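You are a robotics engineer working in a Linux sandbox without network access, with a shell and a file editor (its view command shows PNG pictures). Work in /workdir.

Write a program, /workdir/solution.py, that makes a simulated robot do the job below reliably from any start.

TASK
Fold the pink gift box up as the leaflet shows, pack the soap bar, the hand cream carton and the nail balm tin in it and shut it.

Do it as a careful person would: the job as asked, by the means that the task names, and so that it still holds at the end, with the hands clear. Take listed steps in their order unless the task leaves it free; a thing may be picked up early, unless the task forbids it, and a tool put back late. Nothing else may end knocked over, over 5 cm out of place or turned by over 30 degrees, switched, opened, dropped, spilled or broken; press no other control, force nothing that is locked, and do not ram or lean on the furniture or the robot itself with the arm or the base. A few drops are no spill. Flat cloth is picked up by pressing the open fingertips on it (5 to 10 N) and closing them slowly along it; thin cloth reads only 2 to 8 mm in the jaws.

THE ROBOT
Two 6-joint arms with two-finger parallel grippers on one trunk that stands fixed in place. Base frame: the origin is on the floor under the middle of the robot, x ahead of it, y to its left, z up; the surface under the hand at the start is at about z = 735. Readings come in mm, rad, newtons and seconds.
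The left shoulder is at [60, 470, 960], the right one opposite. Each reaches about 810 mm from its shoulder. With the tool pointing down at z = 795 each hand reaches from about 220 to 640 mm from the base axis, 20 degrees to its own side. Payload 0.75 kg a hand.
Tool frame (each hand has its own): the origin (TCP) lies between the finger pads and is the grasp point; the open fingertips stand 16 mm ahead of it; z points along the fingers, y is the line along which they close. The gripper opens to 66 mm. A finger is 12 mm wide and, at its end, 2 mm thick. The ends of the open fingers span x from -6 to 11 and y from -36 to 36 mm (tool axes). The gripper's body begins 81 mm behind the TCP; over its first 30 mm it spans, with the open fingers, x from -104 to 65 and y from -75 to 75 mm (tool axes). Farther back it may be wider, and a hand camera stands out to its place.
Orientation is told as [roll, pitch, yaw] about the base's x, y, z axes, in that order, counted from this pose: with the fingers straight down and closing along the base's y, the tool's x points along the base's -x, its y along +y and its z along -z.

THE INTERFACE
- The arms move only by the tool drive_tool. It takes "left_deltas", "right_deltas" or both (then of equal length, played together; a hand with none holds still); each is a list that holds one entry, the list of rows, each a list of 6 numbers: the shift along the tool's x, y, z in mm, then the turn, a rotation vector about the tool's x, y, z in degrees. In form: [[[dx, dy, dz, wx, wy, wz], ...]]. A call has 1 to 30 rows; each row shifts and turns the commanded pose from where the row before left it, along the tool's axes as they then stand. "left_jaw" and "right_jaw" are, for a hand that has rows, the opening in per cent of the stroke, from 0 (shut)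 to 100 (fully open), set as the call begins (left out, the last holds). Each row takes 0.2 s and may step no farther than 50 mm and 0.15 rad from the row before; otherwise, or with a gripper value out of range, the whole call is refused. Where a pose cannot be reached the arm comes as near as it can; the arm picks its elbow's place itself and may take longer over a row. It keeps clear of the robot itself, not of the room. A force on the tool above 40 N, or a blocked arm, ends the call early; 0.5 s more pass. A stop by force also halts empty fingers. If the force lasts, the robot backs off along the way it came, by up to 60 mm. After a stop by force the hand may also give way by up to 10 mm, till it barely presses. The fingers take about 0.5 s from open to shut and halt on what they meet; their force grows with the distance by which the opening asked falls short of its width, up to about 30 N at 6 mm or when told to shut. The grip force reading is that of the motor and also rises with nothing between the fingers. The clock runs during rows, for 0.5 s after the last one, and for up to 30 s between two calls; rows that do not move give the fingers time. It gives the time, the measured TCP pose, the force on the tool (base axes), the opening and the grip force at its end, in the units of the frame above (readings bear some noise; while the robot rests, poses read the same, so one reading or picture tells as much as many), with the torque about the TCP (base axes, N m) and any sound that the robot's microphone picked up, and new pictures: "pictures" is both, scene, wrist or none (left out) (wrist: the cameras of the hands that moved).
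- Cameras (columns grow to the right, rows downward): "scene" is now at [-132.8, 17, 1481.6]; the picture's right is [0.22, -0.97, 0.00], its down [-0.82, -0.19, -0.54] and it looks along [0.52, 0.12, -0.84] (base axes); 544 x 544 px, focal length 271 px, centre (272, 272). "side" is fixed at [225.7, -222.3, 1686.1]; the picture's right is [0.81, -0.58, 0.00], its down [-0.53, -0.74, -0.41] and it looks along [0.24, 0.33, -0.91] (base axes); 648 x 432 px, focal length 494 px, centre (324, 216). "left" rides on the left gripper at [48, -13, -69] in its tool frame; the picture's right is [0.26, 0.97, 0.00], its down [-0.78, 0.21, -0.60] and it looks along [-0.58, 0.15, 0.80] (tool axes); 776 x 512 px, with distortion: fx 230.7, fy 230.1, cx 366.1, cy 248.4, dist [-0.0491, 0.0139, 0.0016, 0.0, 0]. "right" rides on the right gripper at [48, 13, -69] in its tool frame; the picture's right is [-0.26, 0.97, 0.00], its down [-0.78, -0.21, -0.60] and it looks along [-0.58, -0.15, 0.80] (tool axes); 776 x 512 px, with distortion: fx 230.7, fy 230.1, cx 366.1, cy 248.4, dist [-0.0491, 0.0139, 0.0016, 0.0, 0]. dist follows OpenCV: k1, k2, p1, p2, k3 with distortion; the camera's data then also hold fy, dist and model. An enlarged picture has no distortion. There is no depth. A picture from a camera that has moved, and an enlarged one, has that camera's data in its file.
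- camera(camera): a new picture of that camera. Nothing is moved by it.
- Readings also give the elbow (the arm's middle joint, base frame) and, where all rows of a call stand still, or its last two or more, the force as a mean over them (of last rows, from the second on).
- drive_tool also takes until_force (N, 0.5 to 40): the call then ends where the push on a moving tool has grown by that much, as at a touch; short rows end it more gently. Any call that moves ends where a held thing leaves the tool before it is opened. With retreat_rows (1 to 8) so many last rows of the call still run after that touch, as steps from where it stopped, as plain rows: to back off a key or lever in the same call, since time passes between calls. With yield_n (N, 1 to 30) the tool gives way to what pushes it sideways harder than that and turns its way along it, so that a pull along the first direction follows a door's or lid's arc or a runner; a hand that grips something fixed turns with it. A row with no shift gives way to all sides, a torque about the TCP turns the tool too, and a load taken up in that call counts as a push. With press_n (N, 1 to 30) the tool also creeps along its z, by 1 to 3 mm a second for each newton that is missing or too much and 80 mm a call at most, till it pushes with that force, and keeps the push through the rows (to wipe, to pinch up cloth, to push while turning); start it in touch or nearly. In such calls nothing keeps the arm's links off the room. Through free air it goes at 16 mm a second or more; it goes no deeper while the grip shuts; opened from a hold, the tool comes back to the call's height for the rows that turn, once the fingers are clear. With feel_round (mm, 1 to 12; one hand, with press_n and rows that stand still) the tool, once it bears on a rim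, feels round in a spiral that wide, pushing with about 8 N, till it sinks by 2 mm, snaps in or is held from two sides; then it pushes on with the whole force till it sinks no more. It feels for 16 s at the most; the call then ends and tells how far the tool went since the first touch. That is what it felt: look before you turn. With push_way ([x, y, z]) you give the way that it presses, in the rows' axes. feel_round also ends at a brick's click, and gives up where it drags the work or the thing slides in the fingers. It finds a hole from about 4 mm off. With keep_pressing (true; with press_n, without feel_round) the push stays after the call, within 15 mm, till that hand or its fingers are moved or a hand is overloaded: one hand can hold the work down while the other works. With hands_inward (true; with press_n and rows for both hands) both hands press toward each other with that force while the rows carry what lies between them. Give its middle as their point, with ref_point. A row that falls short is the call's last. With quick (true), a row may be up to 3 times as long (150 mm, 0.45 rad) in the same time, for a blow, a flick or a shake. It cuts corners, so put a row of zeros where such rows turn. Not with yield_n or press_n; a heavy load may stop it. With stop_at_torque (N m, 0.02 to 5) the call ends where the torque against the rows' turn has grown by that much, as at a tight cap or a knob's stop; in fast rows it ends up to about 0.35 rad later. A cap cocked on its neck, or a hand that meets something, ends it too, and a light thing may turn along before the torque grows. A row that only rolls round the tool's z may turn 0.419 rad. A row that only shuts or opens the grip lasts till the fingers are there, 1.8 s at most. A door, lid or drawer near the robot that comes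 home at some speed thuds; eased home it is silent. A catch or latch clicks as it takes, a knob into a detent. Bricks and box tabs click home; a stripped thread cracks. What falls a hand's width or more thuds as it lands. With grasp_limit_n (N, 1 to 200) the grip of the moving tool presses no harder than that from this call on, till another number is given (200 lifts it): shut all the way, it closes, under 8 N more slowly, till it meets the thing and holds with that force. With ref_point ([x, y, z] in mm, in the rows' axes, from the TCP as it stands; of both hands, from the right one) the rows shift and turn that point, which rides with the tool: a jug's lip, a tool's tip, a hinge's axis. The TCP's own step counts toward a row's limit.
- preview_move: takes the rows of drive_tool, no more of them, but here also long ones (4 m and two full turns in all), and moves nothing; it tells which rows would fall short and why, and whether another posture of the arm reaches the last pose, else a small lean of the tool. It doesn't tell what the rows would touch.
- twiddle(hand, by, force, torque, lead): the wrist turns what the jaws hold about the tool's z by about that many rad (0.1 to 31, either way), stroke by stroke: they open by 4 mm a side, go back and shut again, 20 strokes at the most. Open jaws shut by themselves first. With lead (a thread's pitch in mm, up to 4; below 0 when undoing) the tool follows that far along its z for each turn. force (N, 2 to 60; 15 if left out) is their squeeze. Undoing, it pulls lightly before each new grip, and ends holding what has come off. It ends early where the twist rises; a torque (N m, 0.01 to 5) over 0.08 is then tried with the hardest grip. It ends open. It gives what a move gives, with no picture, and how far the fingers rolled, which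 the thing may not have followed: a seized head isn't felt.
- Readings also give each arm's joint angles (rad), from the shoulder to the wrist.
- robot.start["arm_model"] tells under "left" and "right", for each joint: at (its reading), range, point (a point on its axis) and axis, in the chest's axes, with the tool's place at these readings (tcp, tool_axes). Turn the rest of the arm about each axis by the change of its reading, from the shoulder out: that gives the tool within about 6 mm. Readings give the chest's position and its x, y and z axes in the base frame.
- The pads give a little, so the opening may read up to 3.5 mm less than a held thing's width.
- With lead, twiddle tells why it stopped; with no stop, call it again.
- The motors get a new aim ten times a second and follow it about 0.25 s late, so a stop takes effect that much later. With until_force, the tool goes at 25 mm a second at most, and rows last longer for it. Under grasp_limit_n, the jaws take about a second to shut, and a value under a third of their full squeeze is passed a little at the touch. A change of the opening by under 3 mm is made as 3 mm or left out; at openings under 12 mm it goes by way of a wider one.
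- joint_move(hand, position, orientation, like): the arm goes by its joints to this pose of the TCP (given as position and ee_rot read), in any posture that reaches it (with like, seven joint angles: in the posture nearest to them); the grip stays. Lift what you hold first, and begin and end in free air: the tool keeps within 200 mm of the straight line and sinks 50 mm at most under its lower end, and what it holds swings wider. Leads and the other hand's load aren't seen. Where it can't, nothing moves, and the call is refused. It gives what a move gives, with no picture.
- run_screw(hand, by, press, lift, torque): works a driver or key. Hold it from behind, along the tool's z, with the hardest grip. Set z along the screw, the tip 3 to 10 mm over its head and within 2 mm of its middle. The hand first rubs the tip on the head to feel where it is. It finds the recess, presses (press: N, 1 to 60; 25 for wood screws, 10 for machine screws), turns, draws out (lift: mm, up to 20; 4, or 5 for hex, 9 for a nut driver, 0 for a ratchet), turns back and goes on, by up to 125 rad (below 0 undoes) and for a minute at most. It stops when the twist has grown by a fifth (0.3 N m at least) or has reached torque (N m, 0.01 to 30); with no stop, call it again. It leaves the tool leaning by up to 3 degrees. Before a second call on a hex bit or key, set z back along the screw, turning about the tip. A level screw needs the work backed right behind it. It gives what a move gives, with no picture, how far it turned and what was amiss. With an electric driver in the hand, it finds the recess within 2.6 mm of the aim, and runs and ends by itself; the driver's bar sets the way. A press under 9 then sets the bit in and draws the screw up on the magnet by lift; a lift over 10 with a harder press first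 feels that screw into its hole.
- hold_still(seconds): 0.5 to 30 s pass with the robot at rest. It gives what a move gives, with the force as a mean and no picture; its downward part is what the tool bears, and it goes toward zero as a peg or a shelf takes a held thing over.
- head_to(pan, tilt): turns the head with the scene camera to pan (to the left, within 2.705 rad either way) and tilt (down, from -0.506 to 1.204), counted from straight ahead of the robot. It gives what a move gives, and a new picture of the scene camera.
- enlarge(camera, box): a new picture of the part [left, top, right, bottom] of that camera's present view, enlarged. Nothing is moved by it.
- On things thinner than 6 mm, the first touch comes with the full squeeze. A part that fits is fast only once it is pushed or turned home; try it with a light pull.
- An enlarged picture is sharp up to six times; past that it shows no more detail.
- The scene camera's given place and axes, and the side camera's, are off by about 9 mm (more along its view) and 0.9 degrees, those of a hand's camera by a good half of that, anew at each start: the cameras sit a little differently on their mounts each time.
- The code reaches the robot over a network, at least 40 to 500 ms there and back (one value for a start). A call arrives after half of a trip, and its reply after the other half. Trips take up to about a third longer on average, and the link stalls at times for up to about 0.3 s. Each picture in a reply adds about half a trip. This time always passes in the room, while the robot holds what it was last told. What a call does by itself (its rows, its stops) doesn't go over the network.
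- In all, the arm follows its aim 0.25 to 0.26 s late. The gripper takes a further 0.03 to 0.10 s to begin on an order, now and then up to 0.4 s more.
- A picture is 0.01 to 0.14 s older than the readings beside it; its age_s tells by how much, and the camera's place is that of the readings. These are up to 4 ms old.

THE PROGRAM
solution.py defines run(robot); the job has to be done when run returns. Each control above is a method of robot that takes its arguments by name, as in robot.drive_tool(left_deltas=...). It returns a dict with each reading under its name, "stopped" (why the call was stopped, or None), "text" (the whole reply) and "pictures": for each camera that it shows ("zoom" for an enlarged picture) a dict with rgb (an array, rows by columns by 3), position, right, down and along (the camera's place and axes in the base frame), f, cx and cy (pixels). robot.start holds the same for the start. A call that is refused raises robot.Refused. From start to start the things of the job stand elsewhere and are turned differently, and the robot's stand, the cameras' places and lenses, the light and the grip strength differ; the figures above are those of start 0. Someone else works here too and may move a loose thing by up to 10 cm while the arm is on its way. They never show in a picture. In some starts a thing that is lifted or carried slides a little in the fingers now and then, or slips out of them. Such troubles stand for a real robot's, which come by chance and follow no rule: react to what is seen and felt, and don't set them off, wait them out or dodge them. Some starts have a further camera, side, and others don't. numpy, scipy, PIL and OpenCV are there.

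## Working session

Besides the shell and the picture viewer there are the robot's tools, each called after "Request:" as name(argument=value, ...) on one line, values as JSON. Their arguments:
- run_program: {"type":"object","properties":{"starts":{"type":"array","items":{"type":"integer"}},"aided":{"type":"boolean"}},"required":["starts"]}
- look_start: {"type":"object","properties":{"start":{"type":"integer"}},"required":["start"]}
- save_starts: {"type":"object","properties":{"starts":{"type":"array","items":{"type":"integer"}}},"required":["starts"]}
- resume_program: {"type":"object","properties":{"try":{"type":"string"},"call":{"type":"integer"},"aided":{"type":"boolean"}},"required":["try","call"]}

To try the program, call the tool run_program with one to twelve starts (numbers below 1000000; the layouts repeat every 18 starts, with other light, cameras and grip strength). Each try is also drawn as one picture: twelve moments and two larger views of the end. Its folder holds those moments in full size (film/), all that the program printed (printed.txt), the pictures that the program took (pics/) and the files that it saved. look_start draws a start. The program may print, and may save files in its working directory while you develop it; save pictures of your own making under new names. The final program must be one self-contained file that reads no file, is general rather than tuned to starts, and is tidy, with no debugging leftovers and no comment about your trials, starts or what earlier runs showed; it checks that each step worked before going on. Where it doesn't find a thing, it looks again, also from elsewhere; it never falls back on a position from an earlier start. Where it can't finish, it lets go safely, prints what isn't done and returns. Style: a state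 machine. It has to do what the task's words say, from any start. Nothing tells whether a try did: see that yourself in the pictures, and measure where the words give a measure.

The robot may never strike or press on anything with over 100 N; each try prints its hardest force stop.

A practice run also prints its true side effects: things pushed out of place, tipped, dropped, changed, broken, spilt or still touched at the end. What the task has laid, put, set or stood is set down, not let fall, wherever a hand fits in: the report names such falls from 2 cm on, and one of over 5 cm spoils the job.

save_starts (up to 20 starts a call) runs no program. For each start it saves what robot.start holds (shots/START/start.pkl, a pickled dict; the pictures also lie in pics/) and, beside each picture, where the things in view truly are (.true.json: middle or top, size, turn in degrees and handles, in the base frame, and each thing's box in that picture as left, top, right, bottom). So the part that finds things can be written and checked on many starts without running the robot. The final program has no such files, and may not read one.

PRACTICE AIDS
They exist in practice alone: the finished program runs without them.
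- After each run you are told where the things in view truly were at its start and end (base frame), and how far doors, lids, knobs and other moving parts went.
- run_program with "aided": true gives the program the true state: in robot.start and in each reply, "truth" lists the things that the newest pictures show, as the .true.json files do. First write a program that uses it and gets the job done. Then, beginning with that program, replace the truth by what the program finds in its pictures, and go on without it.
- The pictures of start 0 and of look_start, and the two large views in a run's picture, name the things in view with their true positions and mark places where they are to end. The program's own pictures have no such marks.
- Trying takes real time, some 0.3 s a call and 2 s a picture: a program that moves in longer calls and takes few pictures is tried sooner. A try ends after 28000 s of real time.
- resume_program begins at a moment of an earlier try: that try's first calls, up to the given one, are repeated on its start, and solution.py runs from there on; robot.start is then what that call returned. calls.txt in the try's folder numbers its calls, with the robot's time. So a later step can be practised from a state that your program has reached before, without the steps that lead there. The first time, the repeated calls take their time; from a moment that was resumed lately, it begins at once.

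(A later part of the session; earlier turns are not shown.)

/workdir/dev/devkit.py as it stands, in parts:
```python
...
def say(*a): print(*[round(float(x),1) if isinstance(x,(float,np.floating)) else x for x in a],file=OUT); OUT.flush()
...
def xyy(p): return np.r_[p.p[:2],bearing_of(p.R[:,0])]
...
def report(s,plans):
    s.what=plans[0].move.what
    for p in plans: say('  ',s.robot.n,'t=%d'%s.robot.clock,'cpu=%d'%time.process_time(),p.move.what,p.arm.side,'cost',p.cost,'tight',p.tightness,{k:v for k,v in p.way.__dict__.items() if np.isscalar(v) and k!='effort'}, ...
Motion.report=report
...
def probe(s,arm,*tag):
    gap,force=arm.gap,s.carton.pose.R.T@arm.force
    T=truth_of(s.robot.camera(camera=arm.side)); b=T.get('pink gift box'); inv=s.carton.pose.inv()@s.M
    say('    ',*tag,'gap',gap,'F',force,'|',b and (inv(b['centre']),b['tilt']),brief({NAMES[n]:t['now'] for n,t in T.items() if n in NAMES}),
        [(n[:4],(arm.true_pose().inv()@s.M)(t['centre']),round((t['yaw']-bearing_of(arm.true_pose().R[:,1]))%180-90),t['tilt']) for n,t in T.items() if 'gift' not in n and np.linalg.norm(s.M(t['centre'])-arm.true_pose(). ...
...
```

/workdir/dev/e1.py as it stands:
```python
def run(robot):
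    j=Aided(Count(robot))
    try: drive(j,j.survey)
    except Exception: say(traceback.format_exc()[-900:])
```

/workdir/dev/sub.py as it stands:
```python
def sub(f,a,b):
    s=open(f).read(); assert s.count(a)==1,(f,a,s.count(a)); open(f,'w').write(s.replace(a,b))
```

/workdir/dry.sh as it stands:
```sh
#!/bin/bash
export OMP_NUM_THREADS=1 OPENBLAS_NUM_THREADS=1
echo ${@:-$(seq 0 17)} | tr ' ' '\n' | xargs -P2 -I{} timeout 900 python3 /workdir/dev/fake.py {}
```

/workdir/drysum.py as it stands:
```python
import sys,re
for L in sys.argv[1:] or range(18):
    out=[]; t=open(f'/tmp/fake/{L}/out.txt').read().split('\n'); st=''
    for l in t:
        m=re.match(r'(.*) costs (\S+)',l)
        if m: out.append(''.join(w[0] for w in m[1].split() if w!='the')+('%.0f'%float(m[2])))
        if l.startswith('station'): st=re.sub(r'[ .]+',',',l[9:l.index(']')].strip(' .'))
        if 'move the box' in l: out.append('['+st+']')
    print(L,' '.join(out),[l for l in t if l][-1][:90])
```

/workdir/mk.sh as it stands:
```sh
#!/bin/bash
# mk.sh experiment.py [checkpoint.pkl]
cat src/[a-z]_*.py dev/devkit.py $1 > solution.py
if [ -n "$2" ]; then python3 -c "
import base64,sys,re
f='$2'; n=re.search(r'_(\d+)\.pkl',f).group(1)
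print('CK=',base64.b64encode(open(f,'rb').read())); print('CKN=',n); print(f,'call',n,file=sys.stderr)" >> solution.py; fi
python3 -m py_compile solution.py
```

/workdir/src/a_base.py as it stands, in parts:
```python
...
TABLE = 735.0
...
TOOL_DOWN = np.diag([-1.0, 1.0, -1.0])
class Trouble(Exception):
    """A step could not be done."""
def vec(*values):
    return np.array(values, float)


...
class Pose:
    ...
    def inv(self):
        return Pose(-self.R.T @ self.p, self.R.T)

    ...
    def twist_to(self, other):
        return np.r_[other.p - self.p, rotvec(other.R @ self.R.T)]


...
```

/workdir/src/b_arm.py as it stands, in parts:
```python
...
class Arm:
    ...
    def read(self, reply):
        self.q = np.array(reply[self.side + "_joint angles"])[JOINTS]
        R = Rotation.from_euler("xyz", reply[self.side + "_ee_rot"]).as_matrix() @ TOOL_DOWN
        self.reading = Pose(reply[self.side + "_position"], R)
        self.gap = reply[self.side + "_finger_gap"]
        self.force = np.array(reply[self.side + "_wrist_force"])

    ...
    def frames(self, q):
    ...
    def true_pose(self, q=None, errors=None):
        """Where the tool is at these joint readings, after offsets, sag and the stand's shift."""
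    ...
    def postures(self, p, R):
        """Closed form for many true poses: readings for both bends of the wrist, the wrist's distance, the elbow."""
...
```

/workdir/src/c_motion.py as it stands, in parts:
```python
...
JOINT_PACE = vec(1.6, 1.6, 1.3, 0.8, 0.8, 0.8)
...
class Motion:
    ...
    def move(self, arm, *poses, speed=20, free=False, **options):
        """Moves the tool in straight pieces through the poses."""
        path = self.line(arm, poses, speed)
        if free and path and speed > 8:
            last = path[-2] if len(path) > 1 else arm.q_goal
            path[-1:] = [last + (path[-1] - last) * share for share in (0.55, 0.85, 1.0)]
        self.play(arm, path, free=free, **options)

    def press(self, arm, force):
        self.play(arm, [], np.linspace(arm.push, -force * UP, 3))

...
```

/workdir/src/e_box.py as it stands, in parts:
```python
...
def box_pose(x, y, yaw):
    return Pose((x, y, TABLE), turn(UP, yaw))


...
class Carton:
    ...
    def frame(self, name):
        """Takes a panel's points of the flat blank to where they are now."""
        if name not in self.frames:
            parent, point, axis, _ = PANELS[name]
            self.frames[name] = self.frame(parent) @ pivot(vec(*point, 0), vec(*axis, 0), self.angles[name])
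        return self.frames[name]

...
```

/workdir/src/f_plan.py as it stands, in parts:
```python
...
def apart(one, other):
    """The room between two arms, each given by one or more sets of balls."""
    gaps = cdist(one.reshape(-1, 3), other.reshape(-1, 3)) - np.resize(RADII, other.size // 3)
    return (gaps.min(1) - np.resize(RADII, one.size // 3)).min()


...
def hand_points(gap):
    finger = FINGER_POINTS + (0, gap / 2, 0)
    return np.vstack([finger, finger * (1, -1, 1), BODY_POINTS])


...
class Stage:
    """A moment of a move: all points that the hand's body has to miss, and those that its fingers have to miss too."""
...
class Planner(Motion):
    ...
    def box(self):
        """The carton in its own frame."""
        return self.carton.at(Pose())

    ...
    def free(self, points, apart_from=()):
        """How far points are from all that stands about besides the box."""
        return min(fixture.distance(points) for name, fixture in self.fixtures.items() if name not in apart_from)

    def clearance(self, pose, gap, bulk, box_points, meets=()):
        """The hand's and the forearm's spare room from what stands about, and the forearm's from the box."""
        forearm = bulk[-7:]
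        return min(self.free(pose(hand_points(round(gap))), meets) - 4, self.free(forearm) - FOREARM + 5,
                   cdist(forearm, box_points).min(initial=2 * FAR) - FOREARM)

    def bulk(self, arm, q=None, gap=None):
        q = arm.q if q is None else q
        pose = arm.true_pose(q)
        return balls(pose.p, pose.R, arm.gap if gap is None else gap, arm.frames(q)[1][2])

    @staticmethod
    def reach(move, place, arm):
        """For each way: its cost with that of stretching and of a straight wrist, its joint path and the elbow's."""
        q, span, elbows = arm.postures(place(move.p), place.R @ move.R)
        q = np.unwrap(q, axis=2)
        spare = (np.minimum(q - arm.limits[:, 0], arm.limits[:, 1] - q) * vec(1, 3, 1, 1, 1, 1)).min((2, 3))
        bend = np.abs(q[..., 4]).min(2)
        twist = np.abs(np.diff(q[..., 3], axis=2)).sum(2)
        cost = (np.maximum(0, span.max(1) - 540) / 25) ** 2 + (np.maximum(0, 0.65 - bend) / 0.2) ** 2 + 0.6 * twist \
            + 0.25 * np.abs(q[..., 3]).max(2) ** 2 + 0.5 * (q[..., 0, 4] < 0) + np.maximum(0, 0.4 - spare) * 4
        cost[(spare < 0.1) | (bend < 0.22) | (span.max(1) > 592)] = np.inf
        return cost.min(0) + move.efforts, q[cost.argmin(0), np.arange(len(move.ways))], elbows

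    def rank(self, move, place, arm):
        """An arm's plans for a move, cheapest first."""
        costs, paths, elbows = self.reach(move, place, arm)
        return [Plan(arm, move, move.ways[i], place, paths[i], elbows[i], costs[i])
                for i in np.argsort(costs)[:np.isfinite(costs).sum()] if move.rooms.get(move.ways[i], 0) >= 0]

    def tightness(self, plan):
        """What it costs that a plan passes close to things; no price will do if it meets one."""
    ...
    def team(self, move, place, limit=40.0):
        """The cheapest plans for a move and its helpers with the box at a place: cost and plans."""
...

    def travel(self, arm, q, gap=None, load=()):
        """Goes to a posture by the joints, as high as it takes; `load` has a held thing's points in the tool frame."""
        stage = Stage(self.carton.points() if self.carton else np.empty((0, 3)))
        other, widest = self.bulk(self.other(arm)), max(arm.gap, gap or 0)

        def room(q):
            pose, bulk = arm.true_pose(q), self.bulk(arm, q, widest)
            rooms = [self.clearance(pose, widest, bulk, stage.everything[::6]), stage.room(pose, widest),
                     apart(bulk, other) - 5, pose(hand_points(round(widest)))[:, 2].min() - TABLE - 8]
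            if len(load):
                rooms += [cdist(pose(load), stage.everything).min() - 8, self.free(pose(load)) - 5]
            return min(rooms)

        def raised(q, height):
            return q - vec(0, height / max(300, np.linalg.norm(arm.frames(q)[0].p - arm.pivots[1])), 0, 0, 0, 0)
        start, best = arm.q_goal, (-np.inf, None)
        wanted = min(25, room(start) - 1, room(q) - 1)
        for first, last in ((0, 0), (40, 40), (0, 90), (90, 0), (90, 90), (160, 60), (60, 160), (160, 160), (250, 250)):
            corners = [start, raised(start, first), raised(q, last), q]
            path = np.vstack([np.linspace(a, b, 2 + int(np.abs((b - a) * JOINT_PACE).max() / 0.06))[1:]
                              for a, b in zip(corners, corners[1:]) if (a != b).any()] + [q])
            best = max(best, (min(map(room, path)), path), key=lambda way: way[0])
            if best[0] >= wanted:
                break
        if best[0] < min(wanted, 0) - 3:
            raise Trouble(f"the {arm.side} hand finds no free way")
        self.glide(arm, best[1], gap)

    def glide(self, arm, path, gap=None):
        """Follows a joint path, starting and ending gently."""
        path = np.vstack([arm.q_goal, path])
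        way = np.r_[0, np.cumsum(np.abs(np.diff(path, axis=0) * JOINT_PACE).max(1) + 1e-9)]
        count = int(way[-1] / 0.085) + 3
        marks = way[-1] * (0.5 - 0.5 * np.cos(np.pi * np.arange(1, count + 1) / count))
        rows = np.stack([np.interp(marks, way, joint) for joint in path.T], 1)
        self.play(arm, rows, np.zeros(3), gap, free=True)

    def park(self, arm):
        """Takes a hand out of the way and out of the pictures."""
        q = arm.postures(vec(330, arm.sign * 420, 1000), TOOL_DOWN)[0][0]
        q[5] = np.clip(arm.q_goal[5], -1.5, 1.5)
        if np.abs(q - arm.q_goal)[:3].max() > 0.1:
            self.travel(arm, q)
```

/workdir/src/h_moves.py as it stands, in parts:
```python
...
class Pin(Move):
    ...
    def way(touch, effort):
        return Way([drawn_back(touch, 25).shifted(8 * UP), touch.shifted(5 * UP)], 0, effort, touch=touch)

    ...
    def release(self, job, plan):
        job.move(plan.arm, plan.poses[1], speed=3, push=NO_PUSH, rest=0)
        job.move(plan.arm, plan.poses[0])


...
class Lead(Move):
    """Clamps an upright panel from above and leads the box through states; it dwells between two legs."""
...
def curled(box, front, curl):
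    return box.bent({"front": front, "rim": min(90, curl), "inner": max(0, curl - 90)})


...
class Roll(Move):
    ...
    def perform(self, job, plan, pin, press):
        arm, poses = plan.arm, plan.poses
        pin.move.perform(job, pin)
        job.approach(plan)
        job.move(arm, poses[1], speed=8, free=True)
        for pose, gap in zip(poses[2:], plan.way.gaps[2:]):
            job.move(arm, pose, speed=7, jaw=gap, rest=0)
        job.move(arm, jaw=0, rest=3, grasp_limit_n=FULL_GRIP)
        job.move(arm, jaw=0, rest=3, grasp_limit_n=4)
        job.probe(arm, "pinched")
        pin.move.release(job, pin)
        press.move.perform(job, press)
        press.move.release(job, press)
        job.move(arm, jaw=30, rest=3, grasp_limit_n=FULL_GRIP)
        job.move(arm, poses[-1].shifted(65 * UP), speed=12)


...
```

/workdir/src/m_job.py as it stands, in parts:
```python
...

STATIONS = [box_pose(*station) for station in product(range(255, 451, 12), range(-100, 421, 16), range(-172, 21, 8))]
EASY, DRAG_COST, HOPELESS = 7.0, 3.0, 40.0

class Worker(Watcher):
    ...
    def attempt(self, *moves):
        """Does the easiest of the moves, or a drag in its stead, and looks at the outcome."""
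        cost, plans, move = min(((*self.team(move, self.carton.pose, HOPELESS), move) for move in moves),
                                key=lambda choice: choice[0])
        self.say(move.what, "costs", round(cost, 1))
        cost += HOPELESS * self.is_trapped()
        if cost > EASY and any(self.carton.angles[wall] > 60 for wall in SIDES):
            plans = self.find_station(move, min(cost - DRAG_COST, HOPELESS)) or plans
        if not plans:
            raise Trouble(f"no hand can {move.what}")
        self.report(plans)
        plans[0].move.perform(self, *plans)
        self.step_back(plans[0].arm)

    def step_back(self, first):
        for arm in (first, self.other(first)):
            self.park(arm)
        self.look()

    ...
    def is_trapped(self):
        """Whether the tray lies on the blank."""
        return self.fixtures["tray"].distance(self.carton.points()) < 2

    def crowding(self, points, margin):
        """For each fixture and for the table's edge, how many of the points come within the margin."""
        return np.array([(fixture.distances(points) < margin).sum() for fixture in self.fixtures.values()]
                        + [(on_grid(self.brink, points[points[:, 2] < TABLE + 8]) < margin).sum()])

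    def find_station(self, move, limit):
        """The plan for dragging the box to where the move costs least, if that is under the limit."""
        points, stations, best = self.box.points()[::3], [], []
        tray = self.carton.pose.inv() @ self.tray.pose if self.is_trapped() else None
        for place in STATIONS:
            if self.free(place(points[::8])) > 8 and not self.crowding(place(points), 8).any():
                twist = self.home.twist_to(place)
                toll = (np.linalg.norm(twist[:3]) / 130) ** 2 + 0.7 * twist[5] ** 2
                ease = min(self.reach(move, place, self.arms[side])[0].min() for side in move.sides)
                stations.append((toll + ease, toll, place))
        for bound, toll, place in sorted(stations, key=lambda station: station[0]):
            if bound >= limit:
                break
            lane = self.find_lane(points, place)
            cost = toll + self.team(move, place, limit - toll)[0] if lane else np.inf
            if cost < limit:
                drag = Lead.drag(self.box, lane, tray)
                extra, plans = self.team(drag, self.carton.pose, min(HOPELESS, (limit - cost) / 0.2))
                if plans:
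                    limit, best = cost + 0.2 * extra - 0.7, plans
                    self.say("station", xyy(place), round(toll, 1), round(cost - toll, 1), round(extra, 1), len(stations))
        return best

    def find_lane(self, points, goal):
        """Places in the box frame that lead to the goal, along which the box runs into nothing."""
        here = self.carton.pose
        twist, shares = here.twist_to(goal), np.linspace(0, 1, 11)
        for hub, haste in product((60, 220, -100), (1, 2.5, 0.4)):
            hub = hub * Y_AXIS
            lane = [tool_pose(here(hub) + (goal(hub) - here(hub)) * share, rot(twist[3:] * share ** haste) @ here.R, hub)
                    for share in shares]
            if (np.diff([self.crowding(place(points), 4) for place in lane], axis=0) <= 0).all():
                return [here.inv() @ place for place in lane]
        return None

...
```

```bash
cd /workdir; python3 - <<'E'
import sys; sys.path.insert(0,'dev')
from sub import sub
sub('src/h_moves.py','''        press.move.release(job, press)
        job.move(arm, jaw=30''','''        press.move.release(job, press)
        job.park(press.arm)
        job.move(arm, jaw=30''')
sub('src/h_moves.py','''        job.probe(arm, "pinched")
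        pin.move.release(job, pin)
''','''        job.probe(arm, "pinched")
        job.carton = curled(job.carton, 90, 180)
        pin.move.release(job, pin)
''')
s=open('src/f_plan.py').read()
a=s.index('    def travel(self'); b=s.index('    def glide(self')
s=s[:a]+'''    def route(self, arm, q, gap=None, load=()):
        """A joint path to a posture, as high as it takes, and the room that it lacks.

        `load` has a held thing's points in the tool frame."""
        stage = Stage(self.carton.points() if self.carton else np.empty((0, 3)))
        other, widest = self.bulk(self.other(arm)), max(arm.gap, gap or 0)

        def room(q):
            pose, bulk = arm.true_pose(q), self.bulk(arm, q, widest)
            rooms = [self.clearance(pose, widest, bulk, stage.everything[::6]), stage.room(pose, widest),
                     apart(bulk, other) - 5, pose(hand_points(round(widest)))[:, 2].min() - TABLE - 8]
            if len(load):
                rooms += [cdist(pose(load), stage.everything).min() - 8, self.free(pose(load)) - 5]
            return min(rooms)

        def raised(q, height):
            return q - vec(0, height / max(300, np.linalg.norm(arm.frames(q)[0].p - arm.pivots[1])), 0, 0, 0, 0)
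        start, best = arm.q_goal, (-np.inf, None)
        wanted = min(25, room(start) - 1, room(q) - 1)
        for first, last in ((0, 0), (40, 40), (0, 90), (90, 0), (90, 90), (160, 60), (60, 160), (160, 160), (250, 250)):
            corners = [start, raised(start, first), raised(q, last), q]
            path = np.vstack([np.linspace(a, b, 2 + int(np.abs((b - a) * JOINT_PACE).max() / 0.06))[1:]
                              for a, b in zip(corners, corners[1:]) if (a != b).any()] + [q])
            best = max(best, (min(map(room, path)), path), key=lambda way: way[0])
            if best[0] >= wanted:
                break
        return best[1], max(0, min(wanted, 0) - best[0])

    def travel(self, arm, q, gap=None, load=()):
        path, lack = self.route(arm, q, gap, load)
        if lack > 3:
            raise Trouble(f"the {arm.side} hand finds no free way")
        self.glide(arm, path, gap)

'''+s[b:]
a=s.index('    def park(self')
s=s[:a]+'''    @staticmethod
    def parked(arm):
        q = arm.postures(vec(330, arm.sign * 420, 1000), TOOL_DOWN)[0][0]
        return np.r_[q[:5], np.clip(arm.q_goal[5], -1.5, 1.5)]

    def park(self, *arms):
        """Takes hands out of the way and out of the pictures, first the one that has the freer way."""
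        busy = [arm for arm in arms if np.abs(self.parked(arm) - arm.q_goal)[:3].max() > 0.1]
        if len(busy) > 1 and self.route(busy[0], self.parked(busy[0]))[1] > self.route(busy[1], self.parked(busy[1]))[1]:
            busy.reverse()
        for arm in busy:
            self.travel(arm, self.parked(arm))
'''
open('src/f_plan.py','w').write(s)
sub('src/m_job.py','''        for arm in (first, self.other(first)):
            self.park(arm)
''','''        self.park(first, self.other(first))
''')
sub('src/m_job.py','''STATIONS = [box_pose(*station) for station in product(range(255, 451, 12), range(-100, 421, 16), range(-172, 21, 8))]
''','''FEW_STATIONS, ALL_STATIONS = ([box_pose(*station) for station in product(
    range(267, 451, 12 * step), range(-84, 421, 16 * step), range(-172, 21, 8 * step))] for step in (2, 1))
''')
sub('src/m_job.py','''            plans = self.find_station(move, min(cost - DRAG_COST, HOPELESS)) or plans
''','''            plans = self.find_station(move, FEW_STATIONS, min(cost - DRAG_COST, HOPELESS)) or plans \\
                or self.find_station(move, ALL_STATIONS, HOPELESS)
''')
s=open('src/m_job.py').read()
a=s.index('    def find_station'); b=s.index('    def find_lane')
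s=s[:a]+'''    def find_station(self, move, stations, limit):
        """The plan for dragging the box to a near place where the move costs less than the limit."""
        points, best, patience = self.box.points()[::3], [], 150
        tray = self.carton.pose.inv() @ self.tray.pose if self.is_trapped() else None
        twists = np.array([self.home.twist_to(place) for place in stations])
        tolls = (twists[:, :3] ** 2).sum(1) / 130 ** 2 + 0.7 * twists[:, 5] ** 2
        for i in np.argsort(tolls):
            toll, place = tolls[i], stations[i]
            if toll >= limit or not patience:
                break
            if self.free(place(points[::8])) < 8 or self.crowding(place(points), 8).any():
                continue
            patience -= bool(best)
            cost = toll + self.team(move, place, limit - toll)[0]
            lane = cost < limit and self.find_lane(points, place)
            if lane:
                drag = Lead.drag(self.box, lane, tray)
                extra, plans = self.team(drag, self.carton.pose, min(HOPELESS, (limit - cost) / 0.2))
                if plans:
                    limit, best = cost + 0.2 * extra - 0.7, plans
                    self.say("station", xyy(place), round(toll, 1), round(cost - toll, 1), round(extra, 1), len(stations))
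        return best

'''+s[b:]
open('src/m_job.py','w').write(s)
E
time timeout 560 ./dry.sh 7 16 4 12; python3 drysum.py 7 16 4 12
```

```text
7 fr2 fr3 fl7 fl4 frbe1 flbe1 frfe8 [339,204,4] frfe1 flfe3 rfw4 bfwtinf [315,44,-12] bfwt2 rfwi4 fbw5 frw5 frw5 flwinf [339,204,-28] flw1 flw3 ff1 ff4 sbu1 phcc0 psb3 pnbtinf [315,108,-76] psb0 pnbt14 slinf [339,140,-44] sl4 DONE 553 1404.6 43.4
16 fl1 fl1 fr2 fr2 flbe6 flfeinf [387,204,-60] frbe1 flfe1 frfeinf [339,268,4] frfe1 rfw2 bfwtinf [387,204,-76] bfwt8 rfwi7 fbw4 flw1 flw3 frwinf [315,268,-60] frw1 frw3 ff1 ff4 sbu0 phccinf [315,140,-60] phcc4 psb0 pnbt3 sl8 [339,140,-44] sl4 DONE 550 1390.4 62.7
4 fl1 fl1 frinf [339,140,-76] fr2 fr2 frfe3 flbe1 flfe5 frbe6 rfwinf [363,76,-44] rfw3 bfwtinf [291,44,4] bfwt1 rfwi5 fbw5 frw3 flwinf [315,76,-60] flw0 flw2 frw14 [267,140,-60] frw3 ff1 ff4 sbuinf [315,76,-60] sbu0 phcc1 psb3 pnbt1 sl7 DONE 554 1420.4 23.7
12 fr4 fr4 flinf [315,172,-60] fl1 fl1 flbe2 frbe4 flfeinf [363,172,-12] flfe1 frfe3 rfw4 bfwtinf [315,44,-12] bfwt2 rfwi4 fbw5 frw5 frw5 flwinf [267,172,-60] flw1 flw2 ff1 ff4 sbuinf [291,172,-60] sbu1 phcc2 psb12 [291,172,-76] psb2 pnbtinf [291,108,-76] psb0 pnbt16 slinf [339,140,-44] sl4 DONE 574 1465.8 33.5
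real	1m37.042s
user	2m43.822s
sys	0m0.349s
```

```bash
cd /workdir; time timeout 570 ./dry.sh 0 1 2 3 5 6 8 9 10 11 13 14 15 17; python3 drysum.py 0 1 2 3 5 6 8 9 10 11 13 14 15 17 | sed -E 's/ (fl|fr|f[lr][fb]e|f[lr]w|ff|sbu|rfw|psb|phcc|pnbt)[0-4]\b//g'
```

```text
0 fr5 flfeinf [387,76,-60] bfwt7 [315,12,-12] bfwt1 rfwi2 fbwinf [315,76,-60] fbw2 frwinf [315,140,-44] psbinf [315,44,-60] pnbt12 sl7 [339,76,-44] sl3 DONE 547 1390.8 30.8
1 fr6 frbeinf [339,108,-44] rfwinf [363,108,-76] bfwtinf [387,108,-108] bfwt2 rfwi2 fbwinf [363,108,-60] fbw2 frwinf [315,140,-44] phcc15 [363,44,-60] psb5 sl7 DONE 547 1404.8 23.0
2 fr5 flfeinf [339,12,-92] rfw22 [363,12,-44] bfwt1 rfwi1 fbw2 flwinf [267,44,-60] frw11 [267,140,-60] sbuinf [315,12,-76] slinf [339,12,-44] sl4 DONE 547 1402.2 21.7
3 fl6 flfeinf [387,12,-44] frbeinf [339,44,-28] rfw5 bfwt3 rfwi2 fbw3 frw5 frw7 [339,-20,4] slinf [339,12,-44] sl4 DONE 533 1348.6 19.7
5 rfwinf [363,44,-76] bfwtinf [363,12,-44] bfwt1 rfwi1 fbw2 flwinf [315,44,-44] frw10 [291,108,-44] sbu17 [339,44,-76] slinf [339,44,-44] sl3 DONE 547 1402.2 22.0
6 fr5 frbe6 flfeinf [387,76,-60] bfwt7 [363,12,-44] bfwt1 rfwi1 fbw2 flwinf [339,76,-44] frw9 [315,140,-44] phcc15 [363,44,-60] sl7 DONE 540 1379.2 19.1
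8 fr17 [315,300,-92] flbe6 flfe11 [363,204,-60] flfe5 frfeinf [315,300,4] rfwinf [339,236,-28] bfwtinf [291,76,4] bfwt4 rfwi4 fbw5 flwinf [315,236,-60] slinf [315,172,-44] sl5 DONE 562 1410.8 35.6
9 flfe8 [387,76,-28] bfwtinf [363,12,-44] bfwt1 rfwi1 fbw2 flwinf [339,76,-44] frw9 [267,140,-60] sbuinf [363,76,-60] psb16 [339,12,-60] pnbt11 sl7 DONE 547 1394.2 22.1
10 frbe5 rfw5 bfwt4 rfwi2 fbw3 flwinf [363,-20,-28] frwinf [363,-52,4] slinf [339,12,-44] sl4 DONE 526 1353.0 19.3
11 flinf [363,140,-44] flfe9 [363,140,-12] frfe5 bfwtinf [315,44,-12] bfwt2 rfwi4 fbw5 frw5 frw5 flwinf [363,140,-44] phcc16 [315,76,4] psb12 [315,76,-60] psbinf Trouble: no hand can pack the soap bar
13 [315,236,-92] flbe5 flfe9 [339,204,-92] frfeinf [315,140,-60] rfwinf [363,140,-44] bfwtinf [315,44,-12] bfwt2 rfwi4 fbw5 frw5 frw5 flwinf [267,140,-76] sbu15 [291,140,-76] psbinf [291,44,-76] pnbt9 slinf [339,140,-44] sl4 DONE 577 1471.2 37.0
14 flfeinf [339,-20,-108] frfe8 [339,-20,-92] rfw19 [363,12,-124] bfwt5 rfwi2 fbw3 flwinf [267,44,-76] frwinf [291,44,-140] frw6 sbuinf [291,-20,-108] slinf [339,-52,-140] sl4 DONE 554 1409.0 24.4
15 flfe7 [387,172,-60] frfeinf [363,236,4] bfwtinf [411,172,-92] bfwt5 rfwi4 fbwinf [339,236,-44] fbw2 frw6 phccinf [339,140,-44] phcc5 psbinf [291,140,-92] psb10 [315,76,-76] pnbt12 slinf [363,172,-44] sl4 DONE 563 1447.0 54.5
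17 flfeinf [363,140,-12] frfe5 bfwtinf [315,44,-12] bfwt2 rfwi4 fbw5 frw5 frw5 flwinf [315,140,-44] psbinf [291,76,-76] pnbtinf [339,76,-28] pnbt12 [291,108,-76] pnbt7 slinf [339,140,-44] sl4 DONE 554 1406.6 35.1
real	3m25.252s
user	6m43.800s
sys	0m1.106s
```

```bash
cd /workdir; python3 - <<'E'
import sys; sys.path.insert(0,'dev')
from sub import sub
sub('dev/devkit.py','''    s.what=plans[0].move.what
''','''    s.what=plans[0].move.what; s.tally=getattr(s,'tally',[])+[s.what]
    if s.tally.count(s.what)>(12 if 'move the box'==s.what else 4 if isinstance(plans[0].move,Fold) else 2): raise RuntimeError('too many tries')
''')
E
./mk.sh dev/e1.py
```

```text
(no output)
```

Request:
run_program(starts=[0,3,4,7], aided=true)

```text
start 0: the program ran to its end; ended at 570 s after 260 calls; force stops 0; side effects: none; picture: runs/046_start0/film.png
truly, at the start (base frame, mm): pink gift box middle [322.0, 90.0, 736.0], turned -52.0 degrees; soap bar middle [606.0, -127.0, 749.0], turned 80.0 degrees; pink gift box inside top [323.0, 91.0, 737.0], turned -52.0 degrees; hand cream carton middle [586.0, -30.0, 749.0], turned 162.0 degrees; nail balm tin middle [519.0, -103.0, 748.0], turned 74.0 degrees; pink gift box back wall middle [390.0, 142.0, 736.0], turned to -0.0 degrees (shut 90.0, open 0.0); pink gift box lid middle [455.0, 192.0, 736.0], turned to -0.0 degrees (shut 90.0, open 0.0); pink gift box left back ear middle [322.0, 230.0, 736.0], turned to 0.0 degrees (shut 90.0, open 0.0); pink gift box left lid wing middle [396.0, 275.0, 736.0], turned to 0.0 degrees (shut 90.0, open 0.0); pink gift box right back ear middle [458.0, 54.0, 736.0], turned to 0.0 degrees (shut 90.0, open 0.0); pink gift box left side middle [254.0, 179.0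, 736.0], turned to -0.0 degrees (shut 90.0, open 0.0); pink gift box right lid wing middle [520.0, 114.0, 736.0], turned to 0.0 degrees (shut 90.0, open 0.0); pink gift box right side middle [391.0, 1.0, 736.0], turned to -0.0 degrees (shut 90.0, open 0.0); pink gift box lid flap middle [517.0, 240.0, 736.0], turned to -0.0 degrees (shut 90.0, open 0.0); pink gift box front wall middle [255.0, 38.0, 736.0], turned to -0.0 degrees (shut 90.0, open 0.0); pink gift box right front ear middle [322.0, -51.0, 736.0], turned to -0.0 degrees (shut 90.0, open 0.0)
truly, at the end (base frame, mm): pink gift box middle [329.0, 79.0, 736.0], turned -56.0 degrees; soap bar middle [606.0, -127.0, 749.0], turned 80.0 degrees; pink gift box inside top [330.0, 80.0, 737.0], turned -56.0 degrees; hand cream carton middle [586.0, -30.0, 749.0], turned 162.0 degrees; nail balm tin middle [519.0, -103.0, 748.0], turned 74.0 degrees; pink gift box left lid wing middle [412.0, 260.0, 736.0], turned to 0.1 degrees (shut 90.0, open 0.0); pink gift box left back ear middle [348.0, 201.0, 762.0], turned to -0.2 degrees (shut 90.0, open 0.0); pink gift box left side middle [278.0, 153.0, 762.0], turned to 83.7 degrees (shut 90.0, open 0.0); pink gift box lid middle [467.0, 174.0, 736.0], turned to -0.0 degrees (shut 90.0, open 0.0); pink gift box lid flap middle [531.0, 218.0, 736.0], turned to 0.1 degrees (shut 90.0, open 0.0); pink gift box back wall middle [399.0, 128.0, 736.0], turned to 0.0 degrees (shut 90.0, open 0.0); pink gift box left front ear middle [206.0, 106.0, 761.0], turned to -5.1 degrees (shut 90.0, open 0.0); gift box leaflet middle [712.0, 292.0, 868.0], turned -67.0 degrees; pink gift box right front ear middle [315.0, -54.0, 756.0], turned to 0.4 degrees (shut 90.0, open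 0.0)
truly, parts that move: pink gift box back wall turns from 90 (shut) to 0 (open) degrees: -0 at the start, -0.9 to 0.5 on the way, 0 at the end; pink gift box lid turns from 90 (shut) to 0 (open) degrees: -0 at the start, -0.7 to -0 on the way, -0 at the end; pink gift box left back ear turns from 90 (shut) to 0 (open) degrees: 0 at the start, -12.3 to 0 on the way, -0.2 at the end; pink gift box left lid wing turns from 90 (shut) to 0 (open) degrees: 0 at the start, 0 to 0.1 on the way, 0.1 at the end; pink gift box right back ear turns from 90 (shut) to 0 (open) degrees: 0 at the start, 0 to 0.2 on the way, 0.1 at the end; pink gift box left side turns from 90 (shut) to 0 (open) degrees: -0 at the start, -0 to 144 on the way, 83.7 at the end; pink gift box right lid wing turns from 90 (shut) to 0 (open) degrees: 0 at the start, 0 to 0.2 on the way, 0.1 at the end; pink gift box right side turns from 90 (shut) to 0 (open) degrees: -0 at the start, -0 to 88.8 on the way, 49.4 at the end

start 3: the program ran to its end; ended at 581 s after 266 calls; force stops 0; side effects: none; picture: runs/046_start3/film.png
truly, at the start (base frame, mm): pink gift box middle [337.0, 20.0, 736.0], turned -51.0 degrees; soap bar middle [641.0, -215.0, 749.0], turned 122.0 degrees; pink gift box inside top [338.0, 20.0, 737.0], turned -51.0 degrees; hand cream carton middle [562.0, -156.0, 749.0], turned -156.0 degrees; nail balm tin middle [561.0, -255.0, 748.0], turned 116.0 degrees; pink gift box back wall middle [404.0, 73.0, 736.0], turned to -0.0 degrees (shut 90.0, open 0.0); pink gift box left side middle [267.0, 107.0, 736.0], turned to -0.0 degrees (shut 90.0, open 0.0); pink gift box left back ear middle [334.0, 160.0, 736.0], turned to 0.0 degrees (shut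 90.0, open 0.0); pink gift box front wall middle [270.0, -34.0, 736.0], turned to -0.0 degrees (shut 90.0, open 0.0); pink gift box lid middle [468.0, 124.0, 736.0], turned to -0.0 degrees (shut 90.0, open 0.0); pink gift box right side middle [407.0, -68.0, 736.0], turned to -0.0 degrees (shut 90.0, open 0.0); pink gift box right back ear middle [473.0, -14.0, 736.0], turned to 0.0 degrees (shut 90.0, open 0.0); pink gift box left front ear middle [200.0, 53.0, 736.0], turned to -0.0 degrees (shut 90.0, open 0.0); pink gift box wall top middle [248.0, -52.0, 736.0], turned to -0.0 degrees (shut 90.0, open 0.0); pink gift box left lid wing middle [407.0, 206.0, 736.0], turned to 0.0 degrees (shut 90.0, open 0.0); pink gift box inner wall middle [226.0, -69.0, 736.0], turned to -0.0 degrees (shut 90.0, open 0.0)
truly, at the end (base frame, mm): pink gift box middle [339.0, 5.0, 736.0], turned -54.0 degrees; soap bar middle [641.0, -215.0, 749.0], turned 122.0 degrees; pink gift box inside top [340.0, 6.0, 737.0], turned -54.0 degrees; hand cream carton middle [562.0, -156.0, 749.0], turned -156.0 degrees; nail balm tin middle [561.0, -255.0, 748.0], turned 116.0 degrees; pink gift box left lid wing middle [416.0, 188.0, 736.0], turned to 0.5 degrees (shut 90.0, open 0.0); gift box leaflet middle [677.0, 320.0, 868.0], turned -53.0 degrees; pink gift box right front ear middle [327.0, -78.0, 765.0], turned to 87.4 degrees (shut 90.0, open 0.0); pink gift box left back ear middle [351.0, 88.0, 763.0], turned to 86.5 degrees (shut 90.0, open 0.0); gift goods tray middle [585.0, -202.0, 739.0], turned 116.0 degrees; pink gift box left side middle [287.0, 75.0, 762.0], turned to 87.9 degrees (shut 90.0, open 0.0); pink gift box right side middle [391.0, -67.0, 762.0], turned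 to 83.5 degrees (shut 90.0, open 0.0); pink gift box lid flap middle [537.0, 150.0, 736.0], turned to 0.1 degrees (shut 90.0, open 0.0); pink gift box lid middle [474.0, 104.0, 736.0], turned to 0.1 degrees (shut 90.0, open 0.0); pink gift box inner wall middle [224.0, -79.0, 737.0], turned to 0.1 degrees (shut 90.0, open 0.0); pink gift box wall top middle [247.0, -63.0, 737.0], turned to 0.0 degrees (shut 90.0, open 0.0)
truly, parts that move: pink gift box back wall turns from 90 (shut) to 0 (open) degrees: -0 at the start, -4.8 to 0.4 on the way, -0.1 at the end; pink gift box left side turns from 90 (shut) to 0 (open) degrees: -0 at the start, -0 to 147.6 on the way, 87.9 at the end; pink gift box left back ear turns from 90 (shut) to 0 (open) degrees: 0 at the start, -23.9 to 145.8 on the way, 86.5 at the end; pink gift box front wall turns from 90 (shut) to 0 (open) degrees: -0 at the start, -1.1 to 1.1 on the way, 0.6 at the end; pink gift box lid turns from 90 (shut) to 0 (open) degrees: -0 at the start, -0.2 to 4.6 on the way, 0.1 at the end; pink gift box right side turns from 90 (shut) to 0 (open) degrees: -0 at the start, -0 to 148.2 on the way, 83.5 at the end; pink gift box right back ear turns from 90 (shut) to 0 (open) degrees: 0 at the start, -17 to 152.4 on the way, 90.9 at the end; pink gift box left front ear turns from 90 (shut) to 0 (open) degrees: -0 at the start, -23.9 to -0 on the way, -8.8 at the end

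start 4: the program ran to its end; ended at 515 s after 247 calls; force stops 1, the hardest at 40 N; side effects: none; picture: runs/046_start4/film.png
truly, at the start (base frame, mm): pink gift box middle [326.0, 67.0, 736.0], turned -54.0 degrees; soap bar middle [514.0, -48.0, 750.0], turned -150.0 degrees; pink gift box inside top [327.0, 68.0, 737.0], turned -54.0 degrees; hand cream carton middle [452.0, -125.0, 750.0], turned -68.0 degrees; nail balm tin middle [551.0, -129.0, 749.0], turned -156.0 degrees; pink gift box right front ear middle [321.0, -74.0, 736.0], turned to 0.1 degrees (shut 90.0, open 0.0); pink gift box back wall middle [396.0, 117.0, 736.0], turned to -0.0 degrees (shut 90.0, open 0.0); pink gift box left side middle [261.0, 158.0, 736.0], turned to 0.0 degrees (shut 90.0, open 0.0); pink gift box left back ear middle [330.0, 208.0, 736.0], turned to 0.0 degrees (shut 90.0, open 0.0); pink gift box front wall middle [256.0, 17.0, 736.0], turned to -0.0 degrees (shut 90.0, open 0.0); pink gift box right side middle [391.0, -24.0, 736.0], turned to -0.1 degrees (shut 90.0, open 0.0); pink gift box lid middle [462.0, 165.0, 736.0], turned to 0.0 degrees (shut 90.0, open 0.0); pink gift box wall top middle [233.0, 1.0, 736.0], turned to 0.0 degrees (shut 90.0, open 0.0); pink gift box left front ear middle [191.0, 108.0, 736.0], turned to 0.0 degrees (shut 90.0, open 0.0); pink gift box right back ear middle [460.0, 26.0, 736.0], turned to 0.0 degrees (shut 90.0, open 0.0); pink gift box inner wall middle [211.0, -15.0, 736.0], turned to 0.0 degrees (shut 90.0, open 0.0)
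truly, at the end (base frame, mm): pink gift box middle [334.0, 163.0, 736.0], turned -78.0 degrees; soap bar middle [507.0, -56.0, 749.0], turned -146.0 degrees; pink gift box inside top [335.0, 163.0, 737.0], turned -78.0 degrees; hand cream carton middle [451.0, -138.0, 749.0], turned -64.0 degrees; nail balm tin middle [549.0, -135.0, 748.0], turned -151.0 degrees; pink gift box left back ear middle [397.0, 271.0, 761.0], turned to -10.7 degrees (shut 90.0, open 0.0); pink gift box left side middle [316.0, 249.0, 762.0], turned to 86.4 degrees (shut 90.0, open 0.0); pink gift box left front ear middle [231.0, 236.0, 761.0], turned to -10.7 degrees (shut 90.0, open 0.0); pink gift box left lid wing middle [480.0, 299.0, 736.0], turned to 0.2 degrees (shut 90.0, open 0.0); pink gift box back wall middle [418.0, 181.0, 736.0], turned to 0.0 degrees (shut 90.0, open 0.0); pink gift box lid middle [498.0, 198.0, 736.0], turned to -0.0 degrees (shut 90.0, open 0.0); gift box leaflet middle [669.0, 375.0, 868.0], turned -61.0 degrees; pink gift box front wall middle [250.0, 145.0, 736.0], turned to 0.1 degrees (shut 90.0, open 0.0); pink gift box wall top middle [223.0, 139.0, 736.0], turned to -0.0 degrees (shut 90.0, open 0.0); pink gift box inner wall middle [195.0, 133.0, 736.0], turned to 0.0 degrees (shut 90.0, open 0.0); pink gift box lid flap middle [574.0, 215.0, 736.0], turned to 0.6 degrees (shut 90.0, open 0.0)
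truly, parts that move: pink gift box right front ear turns from 90 (shut) to 0 (open) degrees: 0.1 at the start, 0.1 to 1.2 on the way, 0.7 at the end; pink gift box back wall turns from 90 (shut) to 0 (open) degrees: -0 at the start, -0.3 to 0.6 on the way, 0 at the end; pink gift box left side turns from 90 (shut) to 0 (open) degrees: 0 at the start, 0 to 148.6 on the way, 86.4 at the end; pink gift box left back ear turns from 90 (shut) to 0 (open) degrees: 0 at the start, -27 to 0 on the way, -10.7 at the end; pink gift box front wall turns from 90 (shut) to 0 (open) degrees: -0 at the start, -3 to 0.8 on the way, 0.1 at the end; pink gift box right side turns from 90 (shut) to 0 (open) degrees: -0.1 at the start, -0.3 to 89 on the way, 46.7 at the end; pink gift box lid turns from 90 (shut) to 0 (open) degrees: 0 at the start, -0.8 to 0.2 on the way, -0 at the end; pink gift box wall top turns from 90 (shut) to 0 (open) degrees: 0 at the start, 0 to 0 on the way, -0 at the end

start 7: the program ran to its end; ended at 398 s after 156 calls; force stops 0; side effects: none; picture: runs/046_start7/film.png
truly, at the start (base frame, mm): pink gift box middle [329.0, 217.0, 736.0], turned -31.0 degrees; soap bar middle [606.0, 38.0, 749.0], turned 174.0 degrees; pink gift box inside top [330.0, 218.0, 737.0], turned -31.0 degrees; hand cream carton middle [510.0, 13.0, 749.0], turned -104.0 degrees; nail balm tin middle [587.0, -50.0, 748.0], turned 168.0 degrees; pink gift box back wall middle [373.0, 291.0, 736.0], turned to -0.0 degrees (shut 90.0, open 0.0); pink gift box lid middle [415.0, 362.0, 736.0], turned to -0.0 degrees (shut 90.0, open 0.0); pink gift box left back ear middle [276.0, 347.0, 736.0], turned to 0.0 degrees (shut 90.0, open 0.0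); pink gift box left lid wing middle [329.0, 416.0, 736.0], turned to 0.0 degrees (shut 90.0, open 0.0); pink gift box right back ear middle [469.0, 234.0, 736.0], turned to 0.0 degrees (shut 90.0, open 0.0); pink gift box right lid wing middle [504.0, 313.0, 736.0], turned to 0.0 degrees (shut 90.0, open 0.0); pink gift box left side middle [233.0, 275.0, 736.0], turned to -0.0 degrees (shut 90.0, open 0.0); pink gift box lid flap middle [454.0, 429.0, 736.0], turned to -0.0 degrees (shut 90.0, open 0.0); pink gift box right side middle [426.0, 160.0, 736.0], turned to -0.0 degrees (shut 90.0, open 0.0); pink gift box front wall middle [285.0, 144.0, 736.0], turned to -0.0 degrees (shut 90.0, open 0.0); pink gift box right front ear middle [381.0, 86.0, 736.0], turned to -0.0 degrees (shut 90.0, open 0.0)
truly, at the end (base frame, mm): pink gift box middle [287.0, 236.0, 736.0], turned -29.0 degrees; soap bar middle [606.0, 38.0, 749.0], turned 174.0 degrees; pink gift box inside top [288.0, 237.0, 737.0], turned -29.0 degrees; hand cream carton middle [510.0, 13.0, 749.0], turned -104.0 degrees; nail balm tin middle [587.0, -50.0, 748.0], turned 168.0 degrees; pink gift box left lid wing middle [280.0, 435.0, 736.0], turned to 0.0 degrees (shut 90.0, open 0.0); pink gift box lid middle [368.0, 384.0, 736.0], turned to -0.0 degrees (shut 90.0, open 0.0); pink gift box lid flap middle [405.0, 452.0, 736.0], turned to 0.0 degrees (shut 90.0, open 0.0); pink gift box back wall middle [329.0, 312.0, 736.0], turned to 0.0 degrees (shut 90.0, open 0.0); pink gift box left back ear middle [230.0, 364.0, 736.0], turned to 0.0 degrees (shut 90.0, open 0.0); pink gift box right back ear middle [407.0, 268.0, 761.0], turned to -1.2 degrees (shut 90.0, open 0.0); pink gift box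 right lid wing middle [459.0, 338.0, 736.0], turned to 0.4 degrees (shut 90.0, open 0.0); pink gift box left side middle [189.0, 290.0, 736.0], turned to 0.1 degrees (shut 90.0, open 0.0); pink gift box right side middle [366.0, 193.0, 762.0], turned to 81.5 degrees (shut 90.0, open 0.0); pink gift box front wall middle [246.0, 161.0, 736.0], turned to 0.1 degrees (shut 90.0, open 0.0); pink gift box left front ear middle [148.0, 214.0, 736.0], turned to 0.1 degrees (shut 90.0, open 0.0)
truly, parts that move: pink gift box back wall turns from 90 (shut) to 0 (open) degrees: -0 at the start, -0 to 0.1 on the way, 0 at the end; pink gift box lid turns from 90 (shut) to 0 (open) degrees: -0 at the start, -0.1 to -0 on the way, -0 at the end; pink gift box left back ear turns from 90 (shut) to 0 (open) degrees: 0 at the start, 0 to 0.1 on the way, 0 at the end; pink gift box left lid wing turns from 90 (shut) to 0 (open) degrees: 0 at the start, 0 to 0 on the way, 0 at the end; pink gift box right back ear turns from 90 (shut) to 0 (open) degrees: 0 at the start, -6.4 to 0 on the way, -1.2 at the end; pink gift box right lid wing turns from 90 (shut) to 0 (open) degrees: 0 at the start, 0 to 0.4 on the way, 0.4 at the end; pink gift box left side turns from 90 (shut) to 0 (open) degrees: -0 at the start, -0 to 0.1 on the way, 0.1 at the end; pink gift box lid flap turns from 90 (shut) to 0 (open) degrees: -0 at the start, -0 to -0 on the way, 0 at the end
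```

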